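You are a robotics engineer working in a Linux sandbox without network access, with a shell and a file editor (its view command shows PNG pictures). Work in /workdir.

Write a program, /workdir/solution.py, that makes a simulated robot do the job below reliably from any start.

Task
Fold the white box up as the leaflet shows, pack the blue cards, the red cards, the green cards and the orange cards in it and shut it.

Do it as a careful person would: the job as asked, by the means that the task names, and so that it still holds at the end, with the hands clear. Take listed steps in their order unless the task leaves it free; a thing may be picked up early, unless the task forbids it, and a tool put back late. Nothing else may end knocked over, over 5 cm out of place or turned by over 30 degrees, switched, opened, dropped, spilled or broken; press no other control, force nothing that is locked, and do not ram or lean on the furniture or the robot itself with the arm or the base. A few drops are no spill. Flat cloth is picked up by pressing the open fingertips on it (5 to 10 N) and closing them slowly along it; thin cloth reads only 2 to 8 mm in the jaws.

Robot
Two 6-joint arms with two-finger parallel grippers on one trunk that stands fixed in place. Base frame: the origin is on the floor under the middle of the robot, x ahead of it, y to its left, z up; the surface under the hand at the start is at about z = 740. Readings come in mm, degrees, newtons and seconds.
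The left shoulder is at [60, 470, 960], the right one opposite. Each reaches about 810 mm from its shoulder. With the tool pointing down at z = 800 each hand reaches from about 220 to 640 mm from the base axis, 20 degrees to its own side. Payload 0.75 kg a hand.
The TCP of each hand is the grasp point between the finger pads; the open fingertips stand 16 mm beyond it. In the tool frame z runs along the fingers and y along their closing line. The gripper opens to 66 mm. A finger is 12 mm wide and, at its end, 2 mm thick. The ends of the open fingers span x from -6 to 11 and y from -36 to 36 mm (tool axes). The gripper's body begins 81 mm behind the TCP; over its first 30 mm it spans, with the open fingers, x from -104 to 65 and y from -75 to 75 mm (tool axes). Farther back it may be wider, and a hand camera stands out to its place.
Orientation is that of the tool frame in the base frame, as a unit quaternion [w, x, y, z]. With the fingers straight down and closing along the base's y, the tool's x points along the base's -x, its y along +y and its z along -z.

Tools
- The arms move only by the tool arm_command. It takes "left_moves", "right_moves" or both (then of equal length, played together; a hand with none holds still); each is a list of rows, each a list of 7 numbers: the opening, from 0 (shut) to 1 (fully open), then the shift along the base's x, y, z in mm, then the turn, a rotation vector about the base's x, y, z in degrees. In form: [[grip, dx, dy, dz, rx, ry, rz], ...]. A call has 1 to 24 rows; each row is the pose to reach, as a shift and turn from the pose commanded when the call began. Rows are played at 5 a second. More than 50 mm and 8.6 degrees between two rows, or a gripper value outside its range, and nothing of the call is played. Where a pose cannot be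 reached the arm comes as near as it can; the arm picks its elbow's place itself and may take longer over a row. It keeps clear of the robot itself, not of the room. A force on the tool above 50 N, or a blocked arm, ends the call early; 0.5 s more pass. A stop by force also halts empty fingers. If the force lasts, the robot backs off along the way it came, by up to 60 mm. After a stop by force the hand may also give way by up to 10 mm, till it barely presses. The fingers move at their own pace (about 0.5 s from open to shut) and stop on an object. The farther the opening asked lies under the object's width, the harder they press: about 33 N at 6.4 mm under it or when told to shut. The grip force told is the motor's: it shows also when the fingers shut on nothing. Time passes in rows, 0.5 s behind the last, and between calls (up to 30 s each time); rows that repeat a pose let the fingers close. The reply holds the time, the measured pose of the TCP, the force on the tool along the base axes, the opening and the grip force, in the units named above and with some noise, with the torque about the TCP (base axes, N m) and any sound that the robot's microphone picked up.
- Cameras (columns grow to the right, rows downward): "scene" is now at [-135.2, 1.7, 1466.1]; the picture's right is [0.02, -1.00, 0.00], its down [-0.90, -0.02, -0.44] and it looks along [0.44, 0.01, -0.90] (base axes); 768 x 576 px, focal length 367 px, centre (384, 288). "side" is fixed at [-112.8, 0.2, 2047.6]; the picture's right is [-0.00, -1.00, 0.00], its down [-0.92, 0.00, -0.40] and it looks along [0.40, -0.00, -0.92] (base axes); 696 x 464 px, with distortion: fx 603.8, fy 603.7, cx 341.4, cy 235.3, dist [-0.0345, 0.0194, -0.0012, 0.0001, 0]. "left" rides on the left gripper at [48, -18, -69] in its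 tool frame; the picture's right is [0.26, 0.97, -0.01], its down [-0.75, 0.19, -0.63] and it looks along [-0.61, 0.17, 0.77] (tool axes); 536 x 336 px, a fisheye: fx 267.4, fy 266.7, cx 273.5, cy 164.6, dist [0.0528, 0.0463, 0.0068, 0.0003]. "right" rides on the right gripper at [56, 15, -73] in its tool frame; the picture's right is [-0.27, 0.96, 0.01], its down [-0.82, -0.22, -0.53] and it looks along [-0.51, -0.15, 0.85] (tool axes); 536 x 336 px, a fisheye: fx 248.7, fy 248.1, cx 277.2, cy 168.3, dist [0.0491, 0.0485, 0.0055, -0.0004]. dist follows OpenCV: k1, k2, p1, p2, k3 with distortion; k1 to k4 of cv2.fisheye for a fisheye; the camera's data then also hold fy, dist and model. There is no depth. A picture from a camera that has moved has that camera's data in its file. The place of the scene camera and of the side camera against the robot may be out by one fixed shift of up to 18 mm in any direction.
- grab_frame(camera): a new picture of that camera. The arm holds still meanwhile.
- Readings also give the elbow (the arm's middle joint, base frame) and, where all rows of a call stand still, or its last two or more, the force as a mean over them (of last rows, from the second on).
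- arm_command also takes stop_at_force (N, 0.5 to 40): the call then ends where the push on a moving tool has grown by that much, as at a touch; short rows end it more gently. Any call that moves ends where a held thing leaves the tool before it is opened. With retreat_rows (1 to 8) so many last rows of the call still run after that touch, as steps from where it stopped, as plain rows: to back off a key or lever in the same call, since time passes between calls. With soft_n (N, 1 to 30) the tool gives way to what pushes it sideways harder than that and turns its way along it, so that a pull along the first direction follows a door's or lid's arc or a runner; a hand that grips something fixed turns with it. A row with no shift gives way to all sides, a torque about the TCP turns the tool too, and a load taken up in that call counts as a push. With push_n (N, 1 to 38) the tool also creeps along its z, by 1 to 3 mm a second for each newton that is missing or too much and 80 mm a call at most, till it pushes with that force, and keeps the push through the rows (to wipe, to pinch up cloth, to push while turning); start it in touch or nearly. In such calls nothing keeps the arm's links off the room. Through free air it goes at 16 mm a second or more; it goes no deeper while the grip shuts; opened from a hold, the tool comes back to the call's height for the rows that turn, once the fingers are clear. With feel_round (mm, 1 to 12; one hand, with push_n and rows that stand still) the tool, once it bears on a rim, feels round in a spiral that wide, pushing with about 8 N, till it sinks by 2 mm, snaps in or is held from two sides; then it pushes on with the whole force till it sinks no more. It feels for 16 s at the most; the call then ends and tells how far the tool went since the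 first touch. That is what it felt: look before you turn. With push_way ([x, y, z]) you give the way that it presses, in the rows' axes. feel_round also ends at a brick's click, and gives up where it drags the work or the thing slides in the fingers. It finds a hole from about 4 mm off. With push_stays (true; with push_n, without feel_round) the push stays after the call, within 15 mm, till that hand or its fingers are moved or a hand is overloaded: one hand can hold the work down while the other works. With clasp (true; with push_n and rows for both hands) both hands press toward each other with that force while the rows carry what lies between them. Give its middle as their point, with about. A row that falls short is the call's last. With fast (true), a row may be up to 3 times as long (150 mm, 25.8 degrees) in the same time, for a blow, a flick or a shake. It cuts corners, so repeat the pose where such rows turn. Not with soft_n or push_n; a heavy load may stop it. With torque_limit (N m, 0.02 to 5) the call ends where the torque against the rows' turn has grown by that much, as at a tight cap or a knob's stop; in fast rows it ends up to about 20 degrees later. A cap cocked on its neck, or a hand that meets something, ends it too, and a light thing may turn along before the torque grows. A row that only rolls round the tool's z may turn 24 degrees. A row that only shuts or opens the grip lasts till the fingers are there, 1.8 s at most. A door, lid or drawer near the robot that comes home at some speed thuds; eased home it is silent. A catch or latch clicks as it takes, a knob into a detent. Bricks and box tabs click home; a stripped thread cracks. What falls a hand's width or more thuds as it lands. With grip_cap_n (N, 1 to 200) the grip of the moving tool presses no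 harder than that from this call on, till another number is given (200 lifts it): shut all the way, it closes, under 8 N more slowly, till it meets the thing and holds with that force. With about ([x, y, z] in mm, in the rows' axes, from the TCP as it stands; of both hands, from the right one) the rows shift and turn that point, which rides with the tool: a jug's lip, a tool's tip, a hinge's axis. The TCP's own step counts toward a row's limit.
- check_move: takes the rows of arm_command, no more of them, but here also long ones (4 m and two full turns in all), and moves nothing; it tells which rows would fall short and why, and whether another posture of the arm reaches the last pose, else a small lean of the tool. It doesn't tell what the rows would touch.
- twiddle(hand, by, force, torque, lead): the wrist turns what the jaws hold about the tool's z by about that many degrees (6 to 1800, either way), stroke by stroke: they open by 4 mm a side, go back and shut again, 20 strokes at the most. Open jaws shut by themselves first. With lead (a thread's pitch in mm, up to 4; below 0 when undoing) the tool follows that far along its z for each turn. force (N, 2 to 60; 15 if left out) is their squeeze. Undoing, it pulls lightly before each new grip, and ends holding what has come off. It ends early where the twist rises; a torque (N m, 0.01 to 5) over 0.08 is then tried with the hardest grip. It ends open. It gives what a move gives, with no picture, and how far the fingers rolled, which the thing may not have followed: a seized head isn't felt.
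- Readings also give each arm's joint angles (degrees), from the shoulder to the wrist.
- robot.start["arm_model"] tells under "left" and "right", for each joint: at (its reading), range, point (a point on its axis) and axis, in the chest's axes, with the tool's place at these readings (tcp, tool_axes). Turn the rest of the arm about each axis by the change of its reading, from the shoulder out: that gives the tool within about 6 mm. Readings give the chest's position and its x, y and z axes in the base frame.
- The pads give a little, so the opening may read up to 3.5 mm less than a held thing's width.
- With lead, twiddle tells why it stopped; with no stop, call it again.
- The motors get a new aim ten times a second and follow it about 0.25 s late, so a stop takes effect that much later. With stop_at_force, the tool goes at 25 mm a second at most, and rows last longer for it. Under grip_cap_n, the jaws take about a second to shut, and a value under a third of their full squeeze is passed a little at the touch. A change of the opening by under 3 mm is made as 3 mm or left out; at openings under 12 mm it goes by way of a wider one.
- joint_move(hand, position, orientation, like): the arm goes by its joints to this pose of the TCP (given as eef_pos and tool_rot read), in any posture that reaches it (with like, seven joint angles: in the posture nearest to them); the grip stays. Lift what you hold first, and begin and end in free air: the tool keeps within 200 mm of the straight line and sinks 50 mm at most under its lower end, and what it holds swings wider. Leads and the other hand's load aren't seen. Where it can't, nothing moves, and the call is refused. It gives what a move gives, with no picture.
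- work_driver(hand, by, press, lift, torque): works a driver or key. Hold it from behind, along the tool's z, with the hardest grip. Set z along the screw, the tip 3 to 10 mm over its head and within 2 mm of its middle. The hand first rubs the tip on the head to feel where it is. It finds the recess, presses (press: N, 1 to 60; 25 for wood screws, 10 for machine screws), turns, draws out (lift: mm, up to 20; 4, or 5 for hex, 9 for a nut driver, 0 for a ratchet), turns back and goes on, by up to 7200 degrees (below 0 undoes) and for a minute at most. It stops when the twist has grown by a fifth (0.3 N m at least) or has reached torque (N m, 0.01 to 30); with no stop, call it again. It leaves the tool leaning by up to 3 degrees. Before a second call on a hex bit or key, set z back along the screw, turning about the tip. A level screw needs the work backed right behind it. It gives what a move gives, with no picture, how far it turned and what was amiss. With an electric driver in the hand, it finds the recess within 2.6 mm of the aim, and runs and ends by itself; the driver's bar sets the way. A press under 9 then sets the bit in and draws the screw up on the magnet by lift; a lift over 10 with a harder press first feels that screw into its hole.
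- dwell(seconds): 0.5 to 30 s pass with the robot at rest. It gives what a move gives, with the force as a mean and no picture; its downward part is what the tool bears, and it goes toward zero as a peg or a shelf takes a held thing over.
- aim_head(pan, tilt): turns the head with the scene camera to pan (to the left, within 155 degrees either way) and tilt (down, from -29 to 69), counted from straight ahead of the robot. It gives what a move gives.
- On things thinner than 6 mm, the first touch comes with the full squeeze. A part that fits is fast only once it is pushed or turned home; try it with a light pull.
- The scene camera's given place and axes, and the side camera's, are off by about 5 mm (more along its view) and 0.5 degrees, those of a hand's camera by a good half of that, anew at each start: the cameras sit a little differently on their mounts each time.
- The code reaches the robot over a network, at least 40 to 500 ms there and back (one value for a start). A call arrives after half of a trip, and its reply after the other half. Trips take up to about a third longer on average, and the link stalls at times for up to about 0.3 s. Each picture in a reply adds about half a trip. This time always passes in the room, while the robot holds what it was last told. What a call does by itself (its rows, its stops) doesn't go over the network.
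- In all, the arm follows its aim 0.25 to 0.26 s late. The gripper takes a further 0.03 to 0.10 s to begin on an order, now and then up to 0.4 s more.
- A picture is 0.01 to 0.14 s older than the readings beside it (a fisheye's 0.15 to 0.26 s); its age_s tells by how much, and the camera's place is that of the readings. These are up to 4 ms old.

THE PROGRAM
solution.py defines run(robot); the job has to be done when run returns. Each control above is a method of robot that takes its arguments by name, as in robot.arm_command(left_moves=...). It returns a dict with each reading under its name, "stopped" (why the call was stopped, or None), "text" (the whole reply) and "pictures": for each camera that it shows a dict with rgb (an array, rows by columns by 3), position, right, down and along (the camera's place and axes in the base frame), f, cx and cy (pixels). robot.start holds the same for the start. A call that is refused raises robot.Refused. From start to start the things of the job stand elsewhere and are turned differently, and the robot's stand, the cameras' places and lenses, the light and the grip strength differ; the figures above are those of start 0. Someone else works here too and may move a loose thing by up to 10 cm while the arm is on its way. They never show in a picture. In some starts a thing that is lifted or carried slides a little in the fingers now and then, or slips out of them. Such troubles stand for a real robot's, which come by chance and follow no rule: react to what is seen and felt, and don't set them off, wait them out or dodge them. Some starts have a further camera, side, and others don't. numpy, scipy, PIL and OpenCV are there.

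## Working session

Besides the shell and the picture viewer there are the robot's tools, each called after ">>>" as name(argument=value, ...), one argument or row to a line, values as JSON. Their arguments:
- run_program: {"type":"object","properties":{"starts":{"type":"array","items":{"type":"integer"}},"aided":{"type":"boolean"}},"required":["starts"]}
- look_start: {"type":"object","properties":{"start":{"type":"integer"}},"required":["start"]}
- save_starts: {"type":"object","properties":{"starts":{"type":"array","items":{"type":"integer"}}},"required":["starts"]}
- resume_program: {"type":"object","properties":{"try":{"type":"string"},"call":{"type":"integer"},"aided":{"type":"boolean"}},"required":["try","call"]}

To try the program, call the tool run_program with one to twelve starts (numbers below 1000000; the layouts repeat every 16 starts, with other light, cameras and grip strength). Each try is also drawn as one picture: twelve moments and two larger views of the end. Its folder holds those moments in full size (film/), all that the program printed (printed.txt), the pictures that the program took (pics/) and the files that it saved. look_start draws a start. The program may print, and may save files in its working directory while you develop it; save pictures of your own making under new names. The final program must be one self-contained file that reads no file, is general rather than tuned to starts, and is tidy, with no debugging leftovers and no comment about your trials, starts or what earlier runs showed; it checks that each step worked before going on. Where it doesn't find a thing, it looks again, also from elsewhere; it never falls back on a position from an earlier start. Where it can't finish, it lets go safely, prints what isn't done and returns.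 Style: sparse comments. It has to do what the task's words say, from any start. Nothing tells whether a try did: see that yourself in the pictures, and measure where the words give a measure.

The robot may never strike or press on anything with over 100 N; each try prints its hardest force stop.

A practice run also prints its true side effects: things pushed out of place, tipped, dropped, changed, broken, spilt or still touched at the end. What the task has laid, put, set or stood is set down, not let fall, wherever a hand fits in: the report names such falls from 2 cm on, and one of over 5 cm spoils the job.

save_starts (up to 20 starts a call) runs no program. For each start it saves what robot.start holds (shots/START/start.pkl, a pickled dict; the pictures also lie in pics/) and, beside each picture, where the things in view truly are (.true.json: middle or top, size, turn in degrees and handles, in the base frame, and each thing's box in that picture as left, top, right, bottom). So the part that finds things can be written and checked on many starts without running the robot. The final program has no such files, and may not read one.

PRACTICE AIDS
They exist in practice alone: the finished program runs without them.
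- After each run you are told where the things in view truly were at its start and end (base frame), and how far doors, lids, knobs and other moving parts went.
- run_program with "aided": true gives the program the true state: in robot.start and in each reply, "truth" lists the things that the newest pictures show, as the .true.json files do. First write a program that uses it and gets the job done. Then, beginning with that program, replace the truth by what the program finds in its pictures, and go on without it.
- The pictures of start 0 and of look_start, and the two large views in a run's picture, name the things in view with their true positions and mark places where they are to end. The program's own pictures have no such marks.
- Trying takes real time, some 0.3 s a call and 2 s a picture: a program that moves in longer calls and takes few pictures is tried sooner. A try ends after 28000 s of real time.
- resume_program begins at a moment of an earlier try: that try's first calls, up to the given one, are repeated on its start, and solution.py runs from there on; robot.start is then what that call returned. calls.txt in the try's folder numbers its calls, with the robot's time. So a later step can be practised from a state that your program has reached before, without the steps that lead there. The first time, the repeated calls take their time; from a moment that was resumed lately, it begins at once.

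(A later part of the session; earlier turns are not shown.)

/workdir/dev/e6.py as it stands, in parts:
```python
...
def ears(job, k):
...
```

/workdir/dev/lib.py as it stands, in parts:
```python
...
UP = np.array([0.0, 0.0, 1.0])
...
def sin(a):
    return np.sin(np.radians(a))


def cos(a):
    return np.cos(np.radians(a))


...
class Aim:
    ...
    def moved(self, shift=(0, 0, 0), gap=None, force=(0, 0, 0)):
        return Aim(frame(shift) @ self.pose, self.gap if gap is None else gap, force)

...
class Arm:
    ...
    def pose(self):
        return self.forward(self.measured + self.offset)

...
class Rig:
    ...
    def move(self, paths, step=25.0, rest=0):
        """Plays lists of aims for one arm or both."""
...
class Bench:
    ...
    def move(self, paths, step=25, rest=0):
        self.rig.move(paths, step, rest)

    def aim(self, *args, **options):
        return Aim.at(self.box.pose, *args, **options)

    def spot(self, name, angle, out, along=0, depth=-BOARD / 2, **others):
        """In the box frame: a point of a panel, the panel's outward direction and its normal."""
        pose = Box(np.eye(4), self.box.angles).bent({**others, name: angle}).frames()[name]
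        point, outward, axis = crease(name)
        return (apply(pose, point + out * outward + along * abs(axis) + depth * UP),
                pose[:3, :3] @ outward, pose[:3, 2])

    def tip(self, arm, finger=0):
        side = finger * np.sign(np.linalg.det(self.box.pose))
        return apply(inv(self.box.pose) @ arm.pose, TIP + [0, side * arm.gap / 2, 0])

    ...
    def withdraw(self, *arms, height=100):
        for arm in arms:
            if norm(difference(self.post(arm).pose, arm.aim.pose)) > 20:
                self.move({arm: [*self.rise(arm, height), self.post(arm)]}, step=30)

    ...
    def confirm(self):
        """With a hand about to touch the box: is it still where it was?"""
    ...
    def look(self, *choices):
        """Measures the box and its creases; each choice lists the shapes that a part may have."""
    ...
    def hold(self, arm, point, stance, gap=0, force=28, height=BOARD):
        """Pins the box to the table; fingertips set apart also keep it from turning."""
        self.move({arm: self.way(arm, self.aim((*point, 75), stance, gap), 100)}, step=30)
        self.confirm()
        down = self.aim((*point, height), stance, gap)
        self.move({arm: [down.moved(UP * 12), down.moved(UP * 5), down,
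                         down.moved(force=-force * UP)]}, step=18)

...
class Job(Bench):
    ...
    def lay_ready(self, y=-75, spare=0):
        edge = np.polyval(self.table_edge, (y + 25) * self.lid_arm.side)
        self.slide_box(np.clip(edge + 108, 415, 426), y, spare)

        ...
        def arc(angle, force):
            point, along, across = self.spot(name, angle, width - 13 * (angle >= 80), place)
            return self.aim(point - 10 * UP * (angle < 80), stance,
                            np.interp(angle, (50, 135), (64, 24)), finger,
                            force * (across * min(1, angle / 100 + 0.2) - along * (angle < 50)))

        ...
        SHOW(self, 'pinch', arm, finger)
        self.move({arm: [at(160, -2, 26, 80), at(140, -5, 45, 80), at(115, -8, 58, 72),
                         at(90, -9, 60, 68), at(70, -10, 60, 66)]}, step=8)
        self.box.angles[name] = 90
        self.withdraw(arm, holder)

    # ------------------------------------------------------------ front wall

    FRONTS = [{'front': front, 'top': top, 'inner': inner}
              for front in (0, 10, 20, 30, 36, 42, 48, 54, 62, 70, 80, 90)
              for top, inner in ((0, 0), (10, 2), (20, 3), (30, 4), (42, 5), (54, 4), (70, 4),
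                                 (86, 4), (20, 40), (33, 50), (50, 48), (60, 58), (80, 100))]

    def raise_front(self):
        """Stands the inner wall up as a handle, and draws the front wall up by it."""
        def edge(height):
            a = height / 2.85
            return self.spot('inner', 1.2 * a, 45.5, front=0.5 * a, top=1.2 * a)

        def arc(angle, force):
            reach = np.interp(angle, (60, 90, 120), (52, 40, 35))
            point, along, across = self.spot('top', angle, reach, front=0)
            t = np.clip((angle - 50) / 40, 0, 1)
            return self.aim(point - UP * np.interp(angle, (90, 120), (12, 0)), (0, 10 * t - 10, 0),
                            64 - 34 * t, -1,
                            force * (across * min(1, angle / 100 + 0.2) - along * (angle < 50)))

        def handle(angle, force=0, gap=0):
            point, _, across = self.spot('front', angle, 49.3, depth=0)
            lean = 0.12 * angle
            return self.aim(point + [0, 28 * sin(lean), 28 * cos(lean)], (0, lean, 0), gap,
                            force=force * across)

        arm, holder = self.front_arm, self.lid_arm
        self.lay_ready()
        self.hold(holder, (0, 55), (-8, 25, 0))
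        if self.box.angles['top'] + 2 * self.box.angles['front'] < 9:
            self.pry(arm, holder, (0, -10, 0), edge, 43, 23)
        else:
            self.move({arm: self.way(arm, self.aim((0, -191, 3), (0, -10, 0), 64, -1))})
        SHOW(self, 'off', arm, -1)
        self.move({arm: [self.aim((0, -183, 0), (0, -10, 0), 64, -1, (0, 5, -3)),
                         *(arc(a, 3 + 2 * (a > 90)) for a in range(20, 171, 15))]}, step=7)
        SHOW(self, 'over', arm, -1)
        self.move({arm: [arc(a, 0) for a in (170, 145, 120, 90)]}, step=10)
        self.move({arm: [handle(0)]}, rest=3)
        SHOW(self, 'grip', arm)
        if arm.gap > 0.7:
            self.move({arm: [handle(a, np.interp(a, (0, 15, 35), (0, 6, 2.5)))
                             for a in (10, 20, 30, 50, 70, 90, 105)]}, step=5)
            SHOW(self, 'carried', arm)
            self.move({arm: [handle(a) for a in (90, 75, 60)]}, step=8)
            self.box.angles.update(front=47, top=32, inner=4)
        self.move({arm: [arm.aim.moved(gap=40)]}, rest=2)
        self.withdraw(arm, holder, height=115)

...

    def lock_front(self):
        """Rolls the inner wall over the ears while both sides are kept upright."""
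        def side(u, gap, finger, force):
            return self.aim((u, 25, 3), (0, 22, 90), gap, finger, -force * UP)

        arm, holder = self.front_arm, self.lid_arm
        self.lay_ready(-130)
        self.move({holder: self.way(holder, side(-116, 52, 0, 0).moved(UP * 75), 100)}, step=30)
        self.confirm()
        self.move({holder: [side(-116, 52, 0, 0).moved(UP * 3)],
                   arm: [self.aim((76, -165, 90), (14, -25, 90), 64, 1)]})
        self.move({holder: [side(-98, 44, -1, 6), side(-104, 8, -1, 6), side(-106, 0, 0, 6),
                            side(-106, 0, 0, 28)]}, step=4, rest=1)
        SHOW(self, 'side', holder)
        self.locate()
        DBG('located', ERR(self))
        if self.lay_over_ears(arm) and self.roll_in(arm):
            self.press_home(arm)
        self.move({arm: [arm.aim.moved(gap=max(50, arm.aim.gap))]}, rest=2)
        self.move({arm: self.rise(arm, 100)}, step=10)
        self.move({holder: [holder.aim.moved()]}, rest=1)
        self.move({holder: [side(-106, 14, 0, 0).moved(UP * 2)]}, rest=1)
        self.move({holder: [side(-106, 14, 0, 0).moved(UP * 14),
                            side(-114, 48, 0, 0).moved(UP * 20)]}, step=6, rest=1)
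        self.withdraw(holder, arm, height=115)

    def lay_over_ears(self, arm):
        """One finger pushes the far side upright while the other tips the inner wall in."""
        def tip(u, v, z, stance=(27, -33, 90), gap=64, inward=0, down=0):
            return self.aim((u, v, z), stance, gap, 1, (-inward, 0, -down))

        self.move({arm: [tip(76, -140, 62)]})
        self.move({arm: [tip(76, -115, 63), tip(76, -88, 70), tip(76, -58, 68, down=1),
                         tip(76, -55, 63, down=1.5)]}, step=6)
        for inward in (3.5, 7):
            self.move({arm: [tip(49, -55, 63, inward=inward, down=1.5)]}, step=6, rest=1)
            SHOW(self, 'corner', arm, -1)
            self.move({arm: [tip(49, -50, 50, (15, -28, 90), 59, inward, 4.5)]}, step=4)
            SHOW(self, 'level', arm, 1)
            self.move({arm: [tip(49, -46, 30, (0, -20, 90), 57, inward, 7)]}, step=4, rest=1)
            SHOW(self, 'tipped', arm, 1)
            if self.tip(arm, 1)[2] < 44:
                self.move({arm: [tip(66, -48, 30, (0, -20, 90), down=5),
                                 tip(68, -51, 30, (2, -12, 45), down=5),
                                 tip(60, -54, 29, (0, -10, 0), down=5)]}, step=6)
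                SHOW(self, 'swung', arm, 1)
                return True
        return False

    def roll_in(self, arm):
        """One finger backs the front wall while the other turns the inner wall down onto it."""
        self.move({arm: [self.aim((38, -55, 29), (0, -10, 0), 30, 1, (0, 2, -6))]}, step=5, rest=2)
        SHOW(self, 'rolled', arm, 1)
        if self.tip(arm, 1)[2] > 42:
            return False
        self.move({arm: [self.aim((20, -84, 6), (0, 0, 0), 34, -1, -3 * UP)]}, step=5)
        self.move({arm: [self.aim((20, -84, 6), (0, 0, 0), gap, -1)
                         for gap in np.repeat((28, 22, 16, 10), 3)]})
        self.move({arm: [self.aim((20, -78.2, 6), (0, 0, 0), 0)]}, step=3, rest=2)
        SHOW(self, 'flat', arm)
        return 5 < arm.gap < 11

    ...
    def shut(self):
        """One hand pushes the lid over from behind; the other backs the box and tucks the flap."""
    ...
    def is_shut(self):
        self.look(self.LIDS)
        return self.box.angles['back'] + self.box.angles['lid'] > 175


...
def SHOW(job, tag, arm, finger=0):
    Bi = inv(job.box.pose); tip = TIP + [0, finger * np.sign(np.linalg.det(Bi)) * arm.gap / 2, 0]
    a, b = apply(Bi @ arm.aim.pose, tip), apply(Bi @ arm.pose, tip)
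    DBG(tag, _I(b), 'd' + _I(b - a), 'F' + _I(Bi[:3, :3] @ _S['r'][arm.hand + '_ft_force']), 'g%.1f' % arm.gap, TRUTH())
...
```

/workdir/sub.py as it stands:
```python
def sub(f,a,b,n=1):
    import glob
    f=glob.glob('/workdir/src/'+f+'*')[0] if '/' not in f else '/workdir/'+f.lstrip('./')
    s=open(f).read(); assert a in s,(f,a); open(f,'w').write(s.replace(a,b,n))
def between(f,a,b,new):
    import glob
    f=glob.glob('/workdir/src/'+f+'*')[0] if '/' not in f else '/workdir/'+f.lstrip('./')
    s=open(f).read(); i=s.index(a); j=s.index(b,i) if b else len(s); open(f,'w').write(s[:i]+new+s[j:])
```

>>> resume_program(
  try="042_start4",
  call=432,
  aided=true,
)

```text
start 4: the program ran to its end; ended at 964 s after 85 calls; force stops 0; side effects: none; picture: runs/043_start4/film.png
truly, at the start (base frame, mm): white box middle [426.0, 64.0, 740.0], turned 176.0 degrees; blue cards middle [304.0, -374.0, 748.0], turned 161.0 degrees; white box inside top [426.0, 63.0, 742.0], turned 176.0 degrees; red cards middle [570.0, 404.0, 748.0], turned -108.0 degrees; green cards middle [307.0, 354.0, 748.0], turned -109.0 degrees; orange cards middle [437.0, -316.0, 748.0], turned -20.0 degrees; white box right front ear middle [303.0, 181.0, 740.0], turned to -0.0 degrees (shut 90.0, open 0.0); white box wall top middle [435.0, 198.0, 740.0], turned to -0.0 degrees (shut 90.0, open 0.0); white box front wall middle [434.0, 170.0, 740.0], turned to -0.0 degrees (shut 90.0, open 0.0); white box inner wall middle [437.0, 225.0, 740.0], turned to -0.0 degrees (shut 90.0, open 0.0); white box right lid wing middle [291.0, -137.0, 740.0], turned to 0.0 degrees (shut 90.0, open 0.0); white box lid middle [412.0, -142.0, 740.0], turned to 0.0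 degrees (shut 90.0, open 0.0); white box right back ear middle [288.0, -32.0, 740.0], turned to 0.0 degrees (shut 90.0, open 0.0); white box right side middle [295.0, 73.0, 740.0], turned to 0.0 degrees (shut 90.0, open 0.0); white box lid flap middle [405.0, -239.0, 740.0], turned to 0.0 degrees (shut 90.0, open 0.0); white box back wall middle [419.0, -42.0, 740.0], turned to -0.0 degrees (shut 90.0, open 0.0)
truly, at the end (base frame, mm): white box middle [409.0, -8.0, 740.0], turned -179.0 degrees; blue cards middle [367.0, -9.0, 751.0], turned 91.0 degrees; white box inside top [409.0, -9.0, 742.0], turned -179.0 degrees; red cards middle [446.0, -1.0, 751.0], turned 91.0 degrees; green cards middle [448.0, -4.0, 768.0], turned -89.0 degrees; orange cards middle [367.0, -4.0, 768.0], turned 92.0 degrees; white box wall top middle [408.0, 71.0, 790.0], turned to 79.3 degrees (shut 90.0, open 0.0); white box front wall middle [408.0, 74.0, 765.0], turned to 89.5 degrees (shut 90.0, open 0.0); white box inner wall middle [408.0, 67.0, 767.0], turned to 99.7 degrees (shut 90.0, open 0.0); white box left front ear middle [486.0, 72.0, 765.0], turned to 89.6 degrees (shut 90.0, open 0.0); white box right front ear middle [331.0, 70.0, 765.0], turned to 89.6 degrees (shut 90.0, open 0.0); white box lid middle [411.0, -103.0, 854.0], turned to 50.7 degrees (shut 90.0, open 0.0); white box lid flap middle [410.0, -68.0, 935.0], turned to 58.1 degrees (shut 90.0, open 0.0); white box left side middle [516.0, -6.0, 765.0], turned to 88.8 degrees (shut 90.0, open 0.0); white box right side middle [303.0, -9.0, 765.0], turned to 89.6 degrees (shut 90.0, open 0.0); white box back wall middle [411.0, -104.0, 760.0], turned to 51.5 degrees (shut 90.0, open 0.0)
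truly, parts that move: white box right front ear turns from 90 (shut) to 0 (open) degrees: -0 at the start, -2.6 to 172 on the way, 89.6 at the end; white box wall top turns from 90 (shut) to 0 (open) degrees: -0 at the start, -0 to 97.3 on the way, 79.3 at the end; white box front wall turns from 90 (shut) to 0 (open) degrees: -0 at the start, -0 to 94.4 on the way, 89.5 at the end; white box inner wall turns from 90 (shut) to 0 (open) degrees: -0 at the start, -0 to 110.8 on the way, 99.7 at the end; white box right lid wing turns from 90 (shut) to 0 (open) degrees: 0 at the start, 0 to 172 on the way, 89.5 at the end; white box lid turns from 90 (shut) to 0 (open) degrees: 0 at the start, -0.6 to 84.9 on the way, 50.7 at the end; white box right back ear turns from 90 (shut) to 0 (open) degrees: 0 at the start, -13.3 to 172 on the way, 86.9 at the end; white box right side turns from 90 (shut) to 0 (open) degrees: 0 at the start, 0 to 135.7 on the way, 89.6 at the end
EXC
```

```bash
cd /workdir && ./lg
```

```text
## runs/043_start4 01:44
438 raised (-1 175 192) d(-1 0 -3) F(-8 9 -3) g1.7 | (399 27 740 -180 0) back=52 front=90 inner=100 Lbe=91 Lfe=90 Lwing=86 Lside=89 lid=12 flap=49 Rbe=87 Rfe=90 Rwing=90 Rside=90 top=79
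447 look [86, 68, 60] err -0.3 0.1 y0.1 top-30 inner-7| back=16 lid=-1 flap=60
447 == CKPT lifting t=836 | 
454 upright (3 84 157) d(3 1 1) F(1 0 2) g0.0 | back=82 lid=10
455 ajar (1 -13 96) d(1 1 0) F(-5 8 2) g0.0 | back=90 lid=65
457 tuck (2 -71 83) d(2 0 0) F(-5 -4 2) g60.1 | (400 15 740 -180 0) lid=69 flap=70
458 in (1 -21 72) d(1 1 0) F(-6 9 3) g0.0 | (401 13 740 -180 0) lid=81 flap=61
462 shut (3 -25 63) d(3 -2 9) F(-6 10 12) g0.0 | (403 15 740 -180 0) lid=85 flap=45
471 look [35, 2, -16] err -1.4 0.3 y0.5 top-30 inner-7| (403 15 740 180 0) back=51 lid=49 flap=58
471 AGAIN shutting the lid
477 upright (1 0 118) d(1 0 1) F(-7 6 1) g0.0 | (403 15 740 -180 0) back=82 lid=61
478 ajar (-1 -14 95) d(-1 -1 -1) F(-6 8 2) g0.0 | back=85 lid=72
480 tuck (1 -71 81) d(1 -1 -1) F(-4 -6 3) g60.1 | (404 7 740 -179 0) lid=74 flap=68
481 in (1 -22 71) d(1 0 -1) F(-6 7 3) g0.0 | (405 3 740 -179 0) back=87 lid=84 flap=60
485 shut (3 -27 64) d(3 -3 10) F(-3 6 12) g0.0 | (407 5 740 -179 0) back=91 flap=48
494 look [36, 1, 7] err -1.0 0.8 y-0.1 top-30 inner-7| (406 3 740 -179 0) back=51 lid=50 flap=58
494 AGAIN shutting the lid
500 upright (1 1 119) d(1 1 2) F(-7 7 1) g0.0 | back=82 lid=61
501 ajar (-1 -14 97) d(-1 -1 1) F(-6 7 1) g0.0 | back=85 lid=71
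503 tuck (1 -72 83) d(1 -1 0) F(-5 -5 2) g60.1 | (407 -5 740 -179 0) lid=73 flap=68
504 in (0 -22 72) d(0 0 0) F(-6 7 3) g0.0 | (407 -8 740 -179 0) back=87 lid=84 flap=61
508 shut (3 -27 63) d(3 -4 10) F(-7 11 13) g0.0 | (409 -7 740 -179 0) flap=47
517 look [33, 33, 20] err -1.5 1.2 y0.1 top-30 inner-7| back=52 lid=51 flap=58
517 AGAIN shutting the lid
517 Traceback (most recent call last):  line 1729, in run main(job, RESUME and RESUME[0])  line 1769, in main job.insist(*s, tries=TRIES)  line 1295, in insist raise Unfinished(what) <run_path>.Unfinished: shutting the lid 
```

View /workdir/runs/043_start4/film.png

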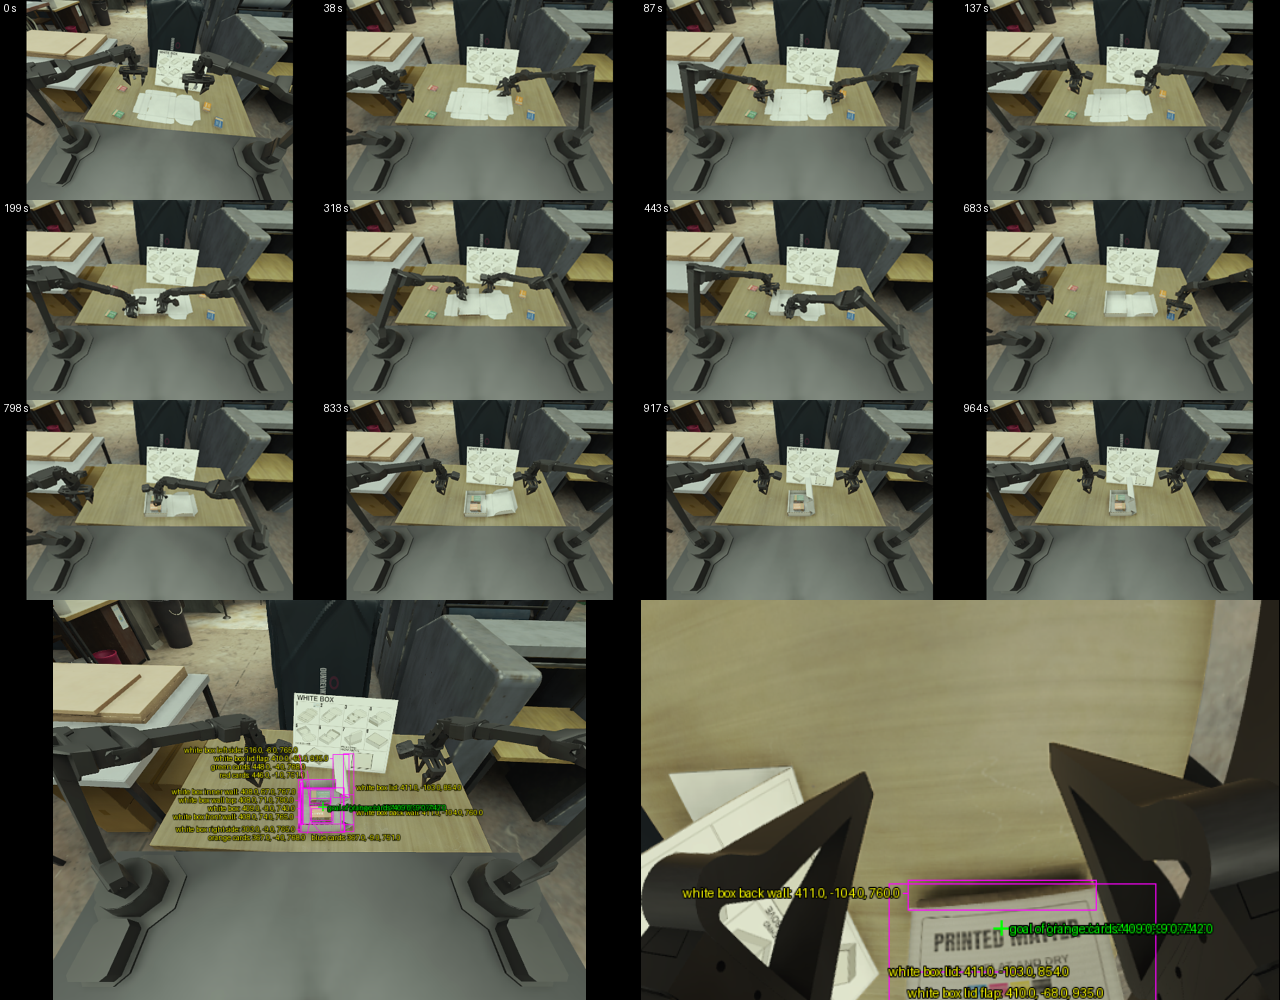

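```bash
cd /workdir && cat > /tmp/ed6.py <<'EOF'
import sys; sys.path.insert(0,'/workdir')
from sub import *
between('e_',"    def shut(self):","    def is_shut(self):",'''    def shut(self):
        """Pushes the lid over and tucks its flap in; the hands take turns at backing the box."""
        def behind(back, lid, force=(0, 0, 0), off=0):
            if back + lid < 89:
                edge = self.spot('lid', lid, 153, back=back)[0]
                return self.aim(edge + [0, off - 4, -22], (0, 40, 0),
                                np.clip(edge[2] - 80, 0, 64), -1)
            point = self.spot('lid', lid, 55, depth=-3 - off, back=back)[0]
            lean = np.degrees(np.arccos(max(cos(40), (83.5 - point[1]) / 64)))
            return self.aim(point, (0, lean, 0), 64, -1, force)

        def front(v, z, force=(0, 0, 0), lean=45):
            return self.aim((0, v - 3.5, z - 7), (0, -lean, 90), 60, force=force)

        def on_flap(angle, force):
            return front(*self.spot('flap', angle, 28, 0, -3, back=90, lid=64)[0][1:], (0, force, 0))

        arm, helper = self.lid_arm, self.front_arm
        back, lid = self.box.angles['back'], self.box.angles['lid']
        self.move({arm: [behind(back, lid, off=45).moved(70 * UP)],
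                   helper: [front(-125, 130), front(-115, 75)]}, step=30)
        self.confirm()
        if lid < 76:
            lid = min(lid, 58)
            self.move({arm: [behind(back, lid, off=45)], helper: [front(-95, 42)]})
            self.move({helper: [front(-84, 42)]}, step=4)
            self.move({arm: [behind(a, lid) for a in (*np.arange(back, 85, 10), 88, 90)]}, step=12)
            SHOW(self, 'upright', arm, -1)
            self.move({arm: [behind(90, a, (0, -2.5 * cos(a), -2.5 * sin(a)))
                             for a in np.linspace(lid, 64, 7)]}, step=5)
            SHOW(self, 'ajar', arm, 1)
            self.move({helper: [front(-125, 50), front(-120, 100), on_flap(40, 0)]})
            self.move({helper: [on_flap(60 + 8.4 * k, 0.8 * k) for k in range(6)],
                       arm: [behind(90, 64, (0, -1 - 0.6 * k, -2.3)) for k in range(6)]}, rest=2)
            SHOW(self, 'tuck', helper)
            self.move({helper: [front(-67, z, (0, 4, 0)) for z in (84, 78, 72, 67, 64, 64)],
                       arm: [behind(90, a, (0, -4, -3)) for a in (66, 69, 72, 75, 78, 80)]}, rest=1)
            SHOW(self, 'in', arm, 1)
            self.move({helper: [front(-80, 66), front(-95, 72), front(-95, 95)],
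                       arm: [behind(90, 80, (0, 0, -3))]})
        self.move({helper: [front(-50, 105, lean=35)]})
        self.move({helper: [front(-50, 72, (0, 0, -2), 35)]}, step=6)
        self.move({arm: [behind(90, 64, off=40)]}, step=10)
        self.move({helper: [front(-50, 60, (0, 0, -down), 35) for down in (3, 9, 9, 9)]}, step=4)
        SHOW(self, 'shut', helper)
        self.move({helper: [front(-50, z, lean=35) for z in (60, 75, 100)]}, step=6)
        self.box.angles.update(self.LIDS[-1])

''')
EOF
python3 /tmp/ed6.py; ./build all; ./dry | grep -v 'pry:'; MIRROR=-1 ./dry | grep -E 'shut|ok'; ./build all 042_start4:orange
```

```text
193 ['r'] nearwing fold_flap:18>hold:5 {'lim': 7}
203 ['r'] nearwing fold_flap:28>withdraw:3 {'lim': 7}
DONE
dry ok: 300 moves, 813 s
dry ok: 301 moves, 814 s
resume runs/042_start4 call 432
```

>>> resume_program(
  try="042_start4",
  call=432,
  aided=true,
)

```text
start 4: the program ran to its end; ended at 885 s after 39 calls; force stops 0; side effects: none; picture: runs/044_start4/film.png
truly, at the start (base frame, mm): white box middle [426.0, 64.0, 740.0], turned 176.0 degrees; blue cards middle [304.0, -374.0, 748.0], turned 161.0 degrees; white box inside top [426.0, 63.0, 742.0], turned 176.0 degrees; red cards middle [570.0, 404.0, 748.0], turned -108.0 degrees; green cards middle [307.0, 354.0, 748.0], turned -109.0 degrees; orange cards middle [437.0, -316.0, 748.0], turned -20.0 degrees; white box right front ear middle [303.0, 181.0, 740.0], turned to -0.0 degrees (shut 90.0, open 0.0); white box wall top middle [435.0, 198.0, 740.0], turned to -0.0 degrees (shut 90.0, open 0.0); white box front wall middle [434.0, 170.0, 740.0], turned to -0.0 degrees (shut 90.0, open 0.0); white box inner wall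 middle [437.0, 225.0, 740.0], turned to -0.0 degrees (shut 90.0, open 0.0); white box right lid wing middle [291.0, -137.0, 740.0], turned to 0.0 degrees (shut 90.0, open 0.0); white box lid middle [412.0, -142.0, 740.0], turned to 0.0 degrees (shut 90.0, open 0.0); white box right back ear middle [288.0, -32.0, 740.0], turned to 0.0 degrees (shut 90.0, open 0.0); white box right side middle [295.0, 73.0, 740.0], turned to 0.0 degrees (shut 90.0, open 0.0); white box lid flap middle [405.0, -239.0, 740.0], turned to 0.0 degrees (shut 90.0, open 0.0); white box back wall middle [419.0, -42.0, 740.0], turned to -0.0 degrees (shut 90.0, open 0.0)
truly, at the end (base frame, mm): white box middle [399.0, 26.0, 740.0], turned -180.0 degrees; blue cards middle [357.0, 22.0, 751.0], turned 90.0 degrees; white box inside top [399.0, 24.0, 742.0], turned -180.0 degrees; red cards middle [436.0, 29.0, 751.0], turned 90.0 degrees; green cards middle [437.0, 27.0, 768.0], turned -90.0 degrees; orange cards middle [357.0, 28.0, 768.0], turned 91.0 degrees; white box wall top middle [399.0, 105.0, 790.0], turned to 79.2 degrees (shut 90.0, open 0.0); white box front wall middle [399.0, 108.0, 765.0], turned to 89.5 degrees (shut 90.0, open 0.0); white box inner wall middle [399.0, 101.0, 767.0], turned to 99.8 degrees (shut 90.0, open 0.0); white box lid flap middle [399.0, 96.0, 762.0], turned to 84.8 degrees (shut 90.0, open 0.0); white box right back ear middle [321.0, -52.0, 765.0], turned to 89.4 degrees (shut 90.0, open 0.0); white box back wall middle [400.0, -56.0, 765.0], turned to 87.6 degrees (shut 90.0, open 0.0); white box right side middle [293.0, 26.0, 765.0], turned to 89.7 degrees (shut 90.0, open 0.0); white box right lid wing middle [297.0, 21.0, 767.0], turned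 to 89.4 degrees (shut 90.0, open 0.0)
truly, parts that move: white box right front ear turns from 90 (shut) to 0 (open) degrees: -0 at the start, -0 to -0 on the way, -0 at the end; white box wall top turns from 90 (shut) to 0 (open) degrees: -0 at the start, -0 to 79.2 on the way, 79.2 at the end; white box front wall turns from 90 (shut) to 0 (open) degrees: -0 at the start, -0 to 89.7 on the way, 89.5 at the end; white box inner wall turns from 90 (shut) to 0 (open) degrees: -0 at the start, -0 to 99.8 on the way, 99.8 at the end; white box right lid wing turns from 90 (shut) to 0 (open) degrees: 0 at the start, 0 to 89.6 on the way, 89.4 at the end; white box lid turns from 90 (shut) to 0 (open) degrees: 0 at the start, -0.6 to 94.9 on the way, 94.9 at the end; white box right back ear turns from 90 (shut) to 0 (open) degrees: 0 at the start, 0 to 91 on the way, 89.4 at the end; white box right side turns from 90 (shut) to 0 (open) degrees: 0 at the start, 0 to 89.7 on the way, 89.7 at the end
DONE
```

```bash
cd /workdir && ./lg
```

```text
## runs/044_start4 01:48
438 raised (-1 174 192) d(-1 -1 -3) F(-7 8 -4) g1.7 | (399 26 740 180 0) back=52 front=90 inner=100 Lbe=91 Lwing=86 Lside=89 lid=12 flap=48 Rbe=87 Rwing=90 Rside=90 top=79
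447 look [86, 70, 55] err -0.3 -0.1 y0.1 top-30 inner-7| (399 27 740 -180 0) back=16 lid=-1 flap=60
447 == CKPT lifting t=835 | 
453 upright (3 85 105) d(3 1 -1) F(1 0 3) g63.7 | (402 29 740 -179 0) back=84 lid=8 Rbe=89
454 ajar (3 86 36) d(3 3 -1) F(-6 8 4) g63.7 | back=91 lid=61 Rbe=91
456 tuck (2 -68 88) d(2 1 0) F(-4 -8 3) g60.1 | (400 27 740 -180 0) lid=64 flap=102
457 in (0 83 34) d(0 0 2) F(-5 9 5) g63.7 | back=89 lid=79 flap=108
462 shut (-3 -56 48) d(-3 -2 -8) F(3 3 5) g60.1 | Lbe=90 lid=95 flap=85 Rbe=89
470 look [93, 60, 70] err -1.3 0.1 y0.2 top-30 inner-7| Lwing=88
470 == CKPT shutting t=880 | 
471 DONE
```

```bash
cd /workdir && cat > /tmp/ed7.py <<'EOF'
import sys; sys.path.insert(0,'/workdir')
from sub import *
between('e_',"        self.move({helper: [front(-50, 60, (0, 0, -down)","        self.move({helper: [front(-50, z, lean",'''        for force in (3, 6, 10, 14):
            self.move({helper: [front(-50, 59, (0, 0, -force), 35)]}, step=3, rest=1)
            SHOW(self, 'shut', helper)
            if self.tip(helper)[2] < 55:
                break
''')
EOF
python3 /tmp/ed7.py; UNTIL=locking TRIES=2 ./build all 042_start1:farbackear
```

```text
resume runs/042_start1 call 180
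```

>>> resume_program(
  try="042_start1",
  call=180,
  aided=true,
)

```text
start 1: the program ran to its end; ended at 599 s after 112 calls; force stops 0; side effects: none; picture: runs/045_start1/film.png
truly, at the start (base frame, mm): white box middle [463.0, -113.0, 746.0], turned 6.0 degrees; blue cards middle [418.0, 276.0, 753.0], turned -55.0 degrees; white box inside top [463.0, -112.0, 748.0], turned 6.0 degrees; red cards middle [442.0, -388.0, 753.0], turned 84.0 degrees; green cards middle [610.0, 339.0, 753.0], turned -167.0 degrees; orange cards middle [533.0, -365.0, 753.0], turned -89.0 degrees; white box left lid wing middle [320.0, 83.0, 746.0], turned to 0.0 degrees (shut 90.0, open 0.0); white box lid middle [441.0, 93.0, 746.0], turned to 0.0 degrees (shut 90.0, open 0.0); white box lid flap middle [431.0, 189.0, 746.0], turned to 0.0 degrees (shut 90.0, open 0.0); white box left back ear middle [322.0, -22.0, 746.0], turned to 0.0 degrees (shut 90.0, open 0.0); white box back wall middle [452.0, -8.0, 746.0], turned to -0.0 degrees (shut 90.0, open 0.0); white box left front ear middle [344.0, -234.0, 746.0], turned to -0.0 degrees (shut 90.0, open 0.0); white box right lid wing middle [561.0, 109.0, 746.0], turned to 0.0 degrees (shut 90.0, open 0.0); white box left side middle [333.0, -127.0, 746.0], turned to 0.0 degrees (shut 90.0, open 0.0); white box wall top middle [477.0, -247.0, 746.0], turned to -0.0 degrees (shut 90.0, open 0.0); white box front wall middle [474.0, -219.0, 746.0], turned to -0.0 degrees (shut 90.0, open 0.0)
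truly, at the end (base frame, mm): white box middle [426.0, -126.0, 746.0], turned 1.0 degrees; blue cards middle [416.0, 357.0, 753.0], turned 1.0 degrees; white box inside top [426.0, -124.0, 748.0], turned 1.0 degrees; red cards middle [442.0, -388.0, 753.0], turned 84.0 degrees; green cards middle [610.0, 339.0, 753.0], turned -167.0 degrees; orange cards middle [546.0, -366.0, 753.0], turned -180.0 degrees; white box inner wall middle [429.0, -230.0, 809.0], turned to 1.3 degrees (shut 90.0, open 0.0); white box wall top middle [429.0, -241.0, 784.0], turned to 67.7 degrees (shut 90.0, open 0.0); white box lid flap middle [419.0, 178.0, 746.0], turned to 0.0 degrees (shut 90.0, open 0.0); white box front wall middle [429.0, -225.0, 763.0], turned to 44.6 degrees (shut 90.0, open 0.0); white box right front ear middle [518.0, -201.0, 780.0], turned to 91.8 degrees (shut 90.0, open 0.0); white box left front ear middle [340.0, -206.0, 779.0], turned to 91.4 degrees (shut 90.0, open 0.0); white box lid middle [421.0, 81.0, 746.0], turned to 0.0 degrees (shut 90.0, open 0.0); white box right lid wing middle [542.0, 87.0, 746.0], turned to 0.1 degrees (shut 90.0, open 0.0); white box left lid wing middle [300.0, 81.0, 746.0], turned to 0.0 degrees (shut 90.0, open 0.0); white box right side middle [543.0, -123.0, 769.0], turned to 65.7 degrees (shut 90.0, open 0.0)
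truly, parts that move: white box left lid wing turns from 90 (shut) to 0 (open) degrees: 0 at the start, 0 to 0 on the way, 0 at the end; white box lid turns from 90 (shut) to 0 (open) degrees: 0 at the start, -0.1 to 0.1 on the way, 0 at the end; white box lid flap turns from 90 (shut) to 0 (open) degrees: 0 at the start, 0 to 0 on the way, 0 at the end; white box left back ear turns from 90 (shut) to 0 (open) degrees: 0 at the start, -12 to 172 on the way, 83.9 at the end; white box back wall turns from 90 (shut) to 0 (open) degrees: -0 at the start, -0.3 to 0.2 on the way, -0 at the end; white box left front ear turns from 90 (shut) to 0 (open) degrees: -0 at the start, -1.4 to 172 on the way, 91.4 at the end; white box right lid wing turns from 90 (shut) to 0 (open) degrees: 0 at the start, 0 to 0.1 on the way, 0.1 at the end; white box left side turns from 90 (shut) to 0 (open) degrees: 0 at the start, 0 to 134.8 on the way, 69 at the end
EXC
```

```bash
cd /workdir && ./lg
```

```text
## runs/045_start1 02:01
185 in (0 -182 0) d(0 2 0) F(-6 -20 7) g66.0 | (416 -78 746 -3 0) Lbe=92 Lfe=91 Lside=66 Rbe=92 Rfe=92 Rside=62
191 pried 5 4 (1 -162 42) d(1 8 0) F(2 -11 2) g65.1 | inner=15 top=39
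193 located err 0.7 0.8 y-0.2 top-14| inner=-1 top=15
193 off (0 -192 0) d(0 -2 0) F(0 -1 7) g63.8 | 
194 over (4 -103 9) d(4 -6 0) F(-5 -9 8) g30.4 | inner=9 Lfe=98 Rfe=97 top=158
196 grip (2 -128 31) d(2 3 2) F(6 6 0) g1.8 | inner=-0 Lfe=92 Rfe=92 top=90
197 carried (0 -67 78) d(0 -5 2) F(-7 -11 3) g2.0 | front=92 inner=-7 Lfe=98 Rfe=98 top=20
206 look [91, 71, 67] err 0.3 0.6 y-0.8 top-7 inner+7| front=44 inner=-1 Lfe=91 Rfe=92 top=49
206 == CKPT raising t=427 | 
208 packs b(8 -2 -1 -2) s1.6 r(-5 3 1 -2) s1.6 g(0 -2 -3 -2) s1.3 o(-8 3 0 -2) s1.3
223 look [91, 71, 66] err -0.3 0.7 y-0.6 top-7 inner+7| (422 -123 746 1 0) Lside=69
228 side (-111 23 6) d(-5 -2 1) F(-1 0 25) g1.8 | (418 -127 746 0 0) Lbe=84 Lside=90
229 located err -1.3 0.3 y-0.3 ns-23 top-7 inner+7 nbe+10| 
232 corner (109 -59 38) d(2 -4 2) F(14 3 -1) g64.2 | front=62 inner=3 Rside=92 top=91
233 level (52 -58 56) d(3 -8 4) F(8 -1 5) g59.2 | front=60 Lfe=94 Rside=91 top=104
234 tipped (57 -48 55) d(7 -2 23) F(2 -4 22) g56.8 | (420 -121 746 3 0) inner=9 Lfe=102 Rfe=101 top=100
235 corner (107 -59 37) d(1 -4 1) F(-2 -3 3) g63.4 | (416 -127 746 0 0) inner=3 Lfe=92 Rfe=103 top=93
236 level (49 -59 57) d(0 -9 4) F(10 -1 5) g60.5 | front=57 Lfe=94 Rfe=95 top=106
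237 tipped (54 -49 55) d(5 -3 23) F(3 -5 24) g57.6 | (418 -121 746 3 0) inner=9 Lfe=103 Rfe=101 top=101
250 look [90, 70, 54] err 0.2 0.3 y-0.3 top-13 inner+13 nbe+10| (426 -125 746 1 0) front=45 inner=1 Lfe=91 Lside=69 Rfe=92 Rside=66 top=68
250 AGAIN locking the inner wall
265 look [90, 71, 52] err -0.2 1.3 y-0.8 top-13 inner+13 nbe+10| (422 -125 746 1 0) 
270 side (-112 23 6) d(-6 -2 1) F(-3 4 28) g1.8 | (417 -127 746 0 0) Lside=90
271 located err -0.7 0.5 y-0.3 ns-22 top-13 inner+13 nbe+10| 
274 corner (109 -58 38) d(2 -3 2) F(7 1 -1) g66.0 | front=63 Rside=91 top=90
275 level (50 -56 56) d(1 -6 4) F(5 -1 6) g59.4 | front=61 inner=5 Lfe=93 top=104
276 tipped (55 -47 55) d(7 -1 23) F(2 -5 24) g58.5 | (419 -121 746 3 0) inner=10 Lfe=101 Rfe=98 top=99
277 corner (106 -59 36) d(0 -4 0) F(-3 -4 4) g65.3 | (415 -127 746 0 0) inner=3 Lfe=92 Rfe=100 top=93
278 level (48 -58 56) d(0 -8 4) F(10 -2 5) g60.3 | front=58 Lfe=94 Rfe=96 top=105
279 tipped (54 -49 55) d(5 -3 23) F(3 -5 25) g57.4 | (418 -121 746 3 0) inner=9 Lfe=105 Rfe=105 top=101
292 look [86, 74, 43] err 0.2 0.7 y-0.2 top+12 inner+98 nbe+10| (426 -126 746 1 0) front=45 inner=1 Lfe=91 Lside=69 Rfe=92 Rside=66 top=68
292 AGAIN locking the inner wall
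292 Traceback (most recent call last):  line 1736, in run main(job, RESUME and RESUME[0])  line 1776, in main job.insist(*s, tries=TRIES)  line 1295, in insist raise Unfinished(what) <run_path>.Unfinished: locking the inner wall 
```

```bash
cd /workdir && cat > /tmp/ed8.py <<'EOF'
import sys; sys.path.insert(0,'/workdir')
from sub import *
between('e_',"        def handle(angle, force=0, gap=0):","        arm, holder = self.front_arm, self.lid_arm\n        self.lay_ready()",'''        def handle(angle, lean, force=0):
            point, _, across = self.spot('front', angle, 49.3, depth=0)
            return self.aim(point + [0, 28 * sin(lean), 28 * cos(lean)], (0, lean, 0), 0,
                            force=force * across)

''')
sub('e_',"self.hold(holder, (0, 55), (-8, 25, 0))","self.hold(holder, (0, 70), (-8, 40, 0), force=24)")
sub('e_',"*(arc(a, 3 + 2 * (a > 90)) for a in range(20, 171, 15))]}, step=7)","*(arc(a, 3 + 4 * (a > 90)) for a in np.linspace(20, 175, 11))]}, step=7)")
sub('e_',"self.move({arm: [handle(0)]}, rest=3)","self.move({arm: [handle(0, 0)]}, rest=3)")
between('e_',"            self.move({arm: [handle(a, np.interp","    def lock_front(self):",'''            self.move({arm: [handle(a, 0.5 * a, np.interp(a, (0, 15, 35), (0, 6, 2.5)))
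                             for a in (10, 20, 30, 45, 60, 76)]}, step=5)
            SHOW(self, 'carried', arm)
            self.move({arm: [handle(a, 38) for a in (60, 45, 34)]}, step=8)
            SHOW(self, 'back', arm)
            self.box.angles.update(front=36, top=82, inner=4)
        self.move({arm: [arm.aim.moved(gap=30)]}, rest=2)
        self.move({arm: [arm.aim.moved(-40 * arm.aim.pose[:3, 2])]}, step=10)
        self.withdraw(arm, holder, height=115)

    def is_raised(self):
        self.look(self.FRONTS)
        return self.box.angles['front'] > 24

''')
between('e_',"    FRONTS = [","    def raise_front",'''    FRONTS = [{'front': front, 'top': top, 'inner': inner}
              for front in (0, 8, 16, 24, 30, 36, 42, 48, 56, 66, 78, 90)
              for top, inner in ((0, 0), (10, 2), (20, 3), (32, 4), (45, 4), (58, 4), (70, 4),
                                 (82, 4), (34, 52), (55, 56), (82, 56), (80, 100))]

''')
sub('e_',"arm: [self.aim((76, -165, 90), (14, -25, 90), 64, 1)]})","arm: [self.aim((100, -160, 100), (0, 0, -40), 64, -1)]})")
sub('e_',"        if self.lay_over_ears(arm) and self.roll_in(arm):","        self.square_corner(arm)\n        if self.roll_in(arm):")
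sub('e_',"""        SHOW(self, 'side', holder)
""","""        SHOW(self, 'side', holder)
        self.box.angles['near side'] = 90
""")
between('e_',"    def lay_over_ears(self, arm):","        SHOW(self, 'rolled'",'''    def square_corner(self, arm):
        """One finger stands the far side up, the other the front wall, whose top traps the ears."""
        def corner(u, angle, inward=0, forward=0):
            _, v, z = self.spot('front', angle, 49.3, depth=0)[0]
            return self.aim((u, v - 7.5, z - 17), (0, 0, -40), 64, -1, (-inward, forward, 0))

        self.move({arm: [self.aim((100, -146, 10), (0, 0, -40), 64, -1)]})
        self.move({arm: [corner(100, 28), corner(99, 40, 0, 1), corner(98, 54, 0, 2)]}, step=5)
        self.move({arm: [corner(73, 56, 3.5, 2)]}, step=5, rest=1)
        SHOW(self, 'side', arm, 1)
        self.move({arm: [corner(73, 72, 3.5, 4), corner(73, 90, 3, 7)]}, step=5, rest=1)
        SHOW(self, 'corner', arm, -1)
        self.move({arm: [self.aim((73, -86.5, 35), (-18, -22, -40), 64, -1, (0, 7, 0)),
                         self.aim((70, -83.5, 35), (0, -28, 0), 64, -1, (0, 7, 0))]}, step=6)
        SHOW(self, 'swung', arm, -1)

    def roll_in(self, arm):
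        """One finger backs the front wall while the other turns the inner wall down onto it."""
        def roll(angle, u, lean, forward, down):
            v = np.interp(angle, (90, 180), (-82.5, -76)) + 33 * sin(angle) - 1.5 * cos(angle)
            return self.aim((u, v, 51 + 33 * cos(angle) + 1.5 * sin(angle)), (0, -lean, 0),
                            (v + 83.5) / cos(lean), 1, (0, forward, -down))

        self.move({arm: [roll(78, 60, 32, 6, 0), roll(88, 45, 25, 6, 2)]}, step=5, rest=1)
        SHOW(self, 'backed', arm, 1)
        self.move({arm: [roll(105, 45, 22, 5, 8), roll(120, 42, 18, 4, 9),
                         roll(135, 38, 10, 3, 6)]}, step=4, rest=1)
''')
EOF
python3 /tmp/ed8.py; ./build all; ./dry | grep -E 'rais|lock|ok'; MIRROR=-1 EDGE=330 ./dry | grep -E 'rais|lock|ok'; UNTIL=locking TRIES=2 ./build all 042_start1:farbackear
```

```text
103 ['l'] raising raise_front:21>hold:5 {'low': 29}
105 ['l', 'r'] raising raise_front:23>pry:8 {'low': 29}
114 ['l', 'r'] raising raise_front:23>pry:26 {'low': 29}
123 ['l'] raising raise_front:42>withdraw:3 {'low': 29}
dry ok: 301 moves, 817 s
103 ['r'] raising raise_front:21>hold:5 {'low': 29}
105 ['l', 'r'] raising raise_front:23>pry:8 {'low': 29}
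114 ['l', 'r'] raising raise_front:23>pry:26 {'low': 29}
118 ['l'] raising raise_front:34 {'reach': 583}
119 ['l'] raising raise_front:37 {'reach': 578}
121 ['l'] raising raise_front:41 {'reach': 581}
122 ['l'] raising raise_front:42>withdraw:3 {'reach': 584}
123 ['r'] raising raise_front:42>withdraw:3 {'low': 29}
dry ok: 303 moves, 821 s
resume runs/042_start1 call 180
```

```bash
cd /workdir && python3 - <<'EOF'
from sub import *
sub('e_',"""        self.lay_ready()
        self.hold(holder, (0, 70)""","""        self.lay_ready(-125)
        self.hold(holder, (0, 70)""")
sub('e_',"self.lay_ready(-130)","self.lay_ready(-125)")
EOF
./build all; ./dry | grep -E 'rais|lock|ok'; MIRROR=-1 EDGE=330 ./dry | grep -E 'rais|lock|ok'; UNTIL=locking TRIES=2 ./build all 042_start1:farbackear
```

```text
124 ['l'] raising raise_front:21>hold:5 {'low': 29}
126 ['l', 'r'] raising raise_front:23>pry:8 {'low': 29}
135 ['l', 'r'] raising raise_front:23>pry:26 {'low': 29}
144 ['l'] raising raise_front:42>withdraw:3 {'low': 29}
dry ok: 311 moves, 836 s
124 ['r'] raising raise_front:21>hold:5 {'low': 29}
126 ['l', 'r'] raising raise_front:23>pry:8 {'low': 29}
135 ['l', 'r'] raising raise_front:23>pry:26 {'low': 29}
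144 ['r'] raising raise_front:42>withdraw:3 {'low': 29}
dry ok: 313 moves, 841 s
resume runs/042_start1 call 180
```

>>> resume_program(
  try="042_start1",
  call=180,
  aided=true,
)

```text
start 1: the program ran to its end; ended at 552 s after 82 calls; force stops 0; side effects: none; picture: runs/046_start1/film.png
truly, at the start (base frame, mm): white box middle [463.0, -113.0, 746.0], turned 6.0 degrees; blue cards middle [418.0, 276.0, 753.0], turned -55.0 degrees; white box inside top [463.0, -112.0, 748.0], turned 6.0 degrees; red cards middle [442.0, -388.0, 753.0], turned 84.0 degrees; green cards middle [610.0, 339.0, 753.0], turned -167.0 degrees; orange cards middle [533.0, -365.0, 753.0], turned -89.0 degrees; white box left lid wing middle [320.0, 83.0, 746.0], turned to 0.0 degrees (shut 90.0, open 0.0); white box lid middle [441.0, 93.0, 746.0], turned to 0.0 degrees (shut 90.0, open 0.0); white box lid flap middle [431.0, 189.0, 746.0], turned to 0.0 degrees (shut 90.0, open 0.0); white box left back ear middle [322.0, -22.0, 746.0], turned to 0.0 degrees (shut 90.0, open 0.0); white box back wall middle [452.0, -8.0, 746.0], turned to -0.0 degrees (shut 90.0, open 0.0); white box left front ear middle [344.0, -234.0, 746.0], turned to -0.0 degrees (shut 90.0, open 0.0); white box right lid wing middle [561.0, 109.0, 746.0], turned to 0.0 degrees (shut 90.0, open 0.0); white box left side middle [333.0, -127.0, 746.0], turned to 0.0 degrees (shut 90.0, open 0.0); white box wall top middle [477.0, -247.0, 746.0], turned to -0.0 degrees (shut 90.0, open 0.0); white box front wall middle [474.0, -219.0, 746.0], turned to -0.0 degrees (shut 90.0, open 0.0)
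truly, at the end (base frame, mm): white box middle [345.0, -189.0, 746.0], turned 32.0 degrees; blue cards middle [416.0, 357.0, 753.0], turned 1.0 degrees; white box inside top [344.0, -188.0, 748.0], turned 32.0 degrees; red cards middle [442.0, -388.0, 753.0], turned 84.0 degrees; green cards middle [610.0, 339.0, 753.0], turned -167.0 degrees; orange cards middle [546.0, -366.0, 753.0], turned -180.0 degrees; white box inner wall middle [396.0, -272.0, 802.0], turned to 8.8 degrees (shut 90.0, open 0.0); white box wall top middle [406.0, -288.0, 782.0], turned to 82.8 degrees (shut 90.0, open 0.0); white box lid flap middle [185.0, 69.0, 746.0], turned to 0.1 degrees (shut 90.0, open 0.0); white box front wall middle [397.0, -274.0, 763.0], turned to 42.5 degrees (shut 90.0, open 0.0); white box left front ear middle [312.0, -303.0, 779.0], turned to 86.8 degrees (shut 90.0, open 0.0); white box right front ear middle [462.0, -208.0, 780.0], turned to 91.9 degrees (shut 90.0, open 0.0); white box lid middle [236.0, -13.0, 746.0], turned to -0.0 degrees (shut 90.0, open 0.0); white box right lid wing middle [337.0, 53.0, 746.0], turned to 0.2 degrees (shut 90.0, open 0.0); white box left lid wing middle [132.0, -74.0, 747.0], turned to 1.4 degrees (shut 90.0, open 0.0); white box left side middle [247.0, -250.0, 769.0], turned to 69.0 degrees (shut 90.0, open 0.0)
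truly, parts that move: white box left lid wing turns from 90 (shut) to 0 (open) degrees: 0 at the start, 0 to 3.5 on the way, 1.4 at the end; white box lid turns from 90 (shut) to 0 (open) degrees: 0 at the start, -0.1 to 1.9 on the way, -0 at the end; white box lid flap turns from 90 (shut) to 0 (open) degrees: 0 at the start, 0 to 0.1 on the way, 0.1 at the end; white box left back ear turns from 90 (shut) to 0 (open) degrees: 0 at the start, 0 to 91.8 on the way, 82.1 at the end; white box back wall turns from 90 (shut) to 0 (open) degrees: -0 at the start, -0 to 8.7 on the way, -0 at the end; white box left front ear turns from 90 (shut) to 0 (open) degrees: -0 at the start, -0 to 103.4 on the way, 86.8 at the end; white box right lid wing turns from 90 (shut) to 0 (open) degrees: 0 at the start, 0 to 0.2 on the way, 0.2 at the end; white box left side turns from 90 (shut) to 0 (open) degrees: 0 at the start, 0 to 92 on the way, 69 at the end
locking the inner wall: a place is out of reach of the left arm
locking the inner wall: refused: row 1 steps farther than a row can; nothing moved
EXC
```

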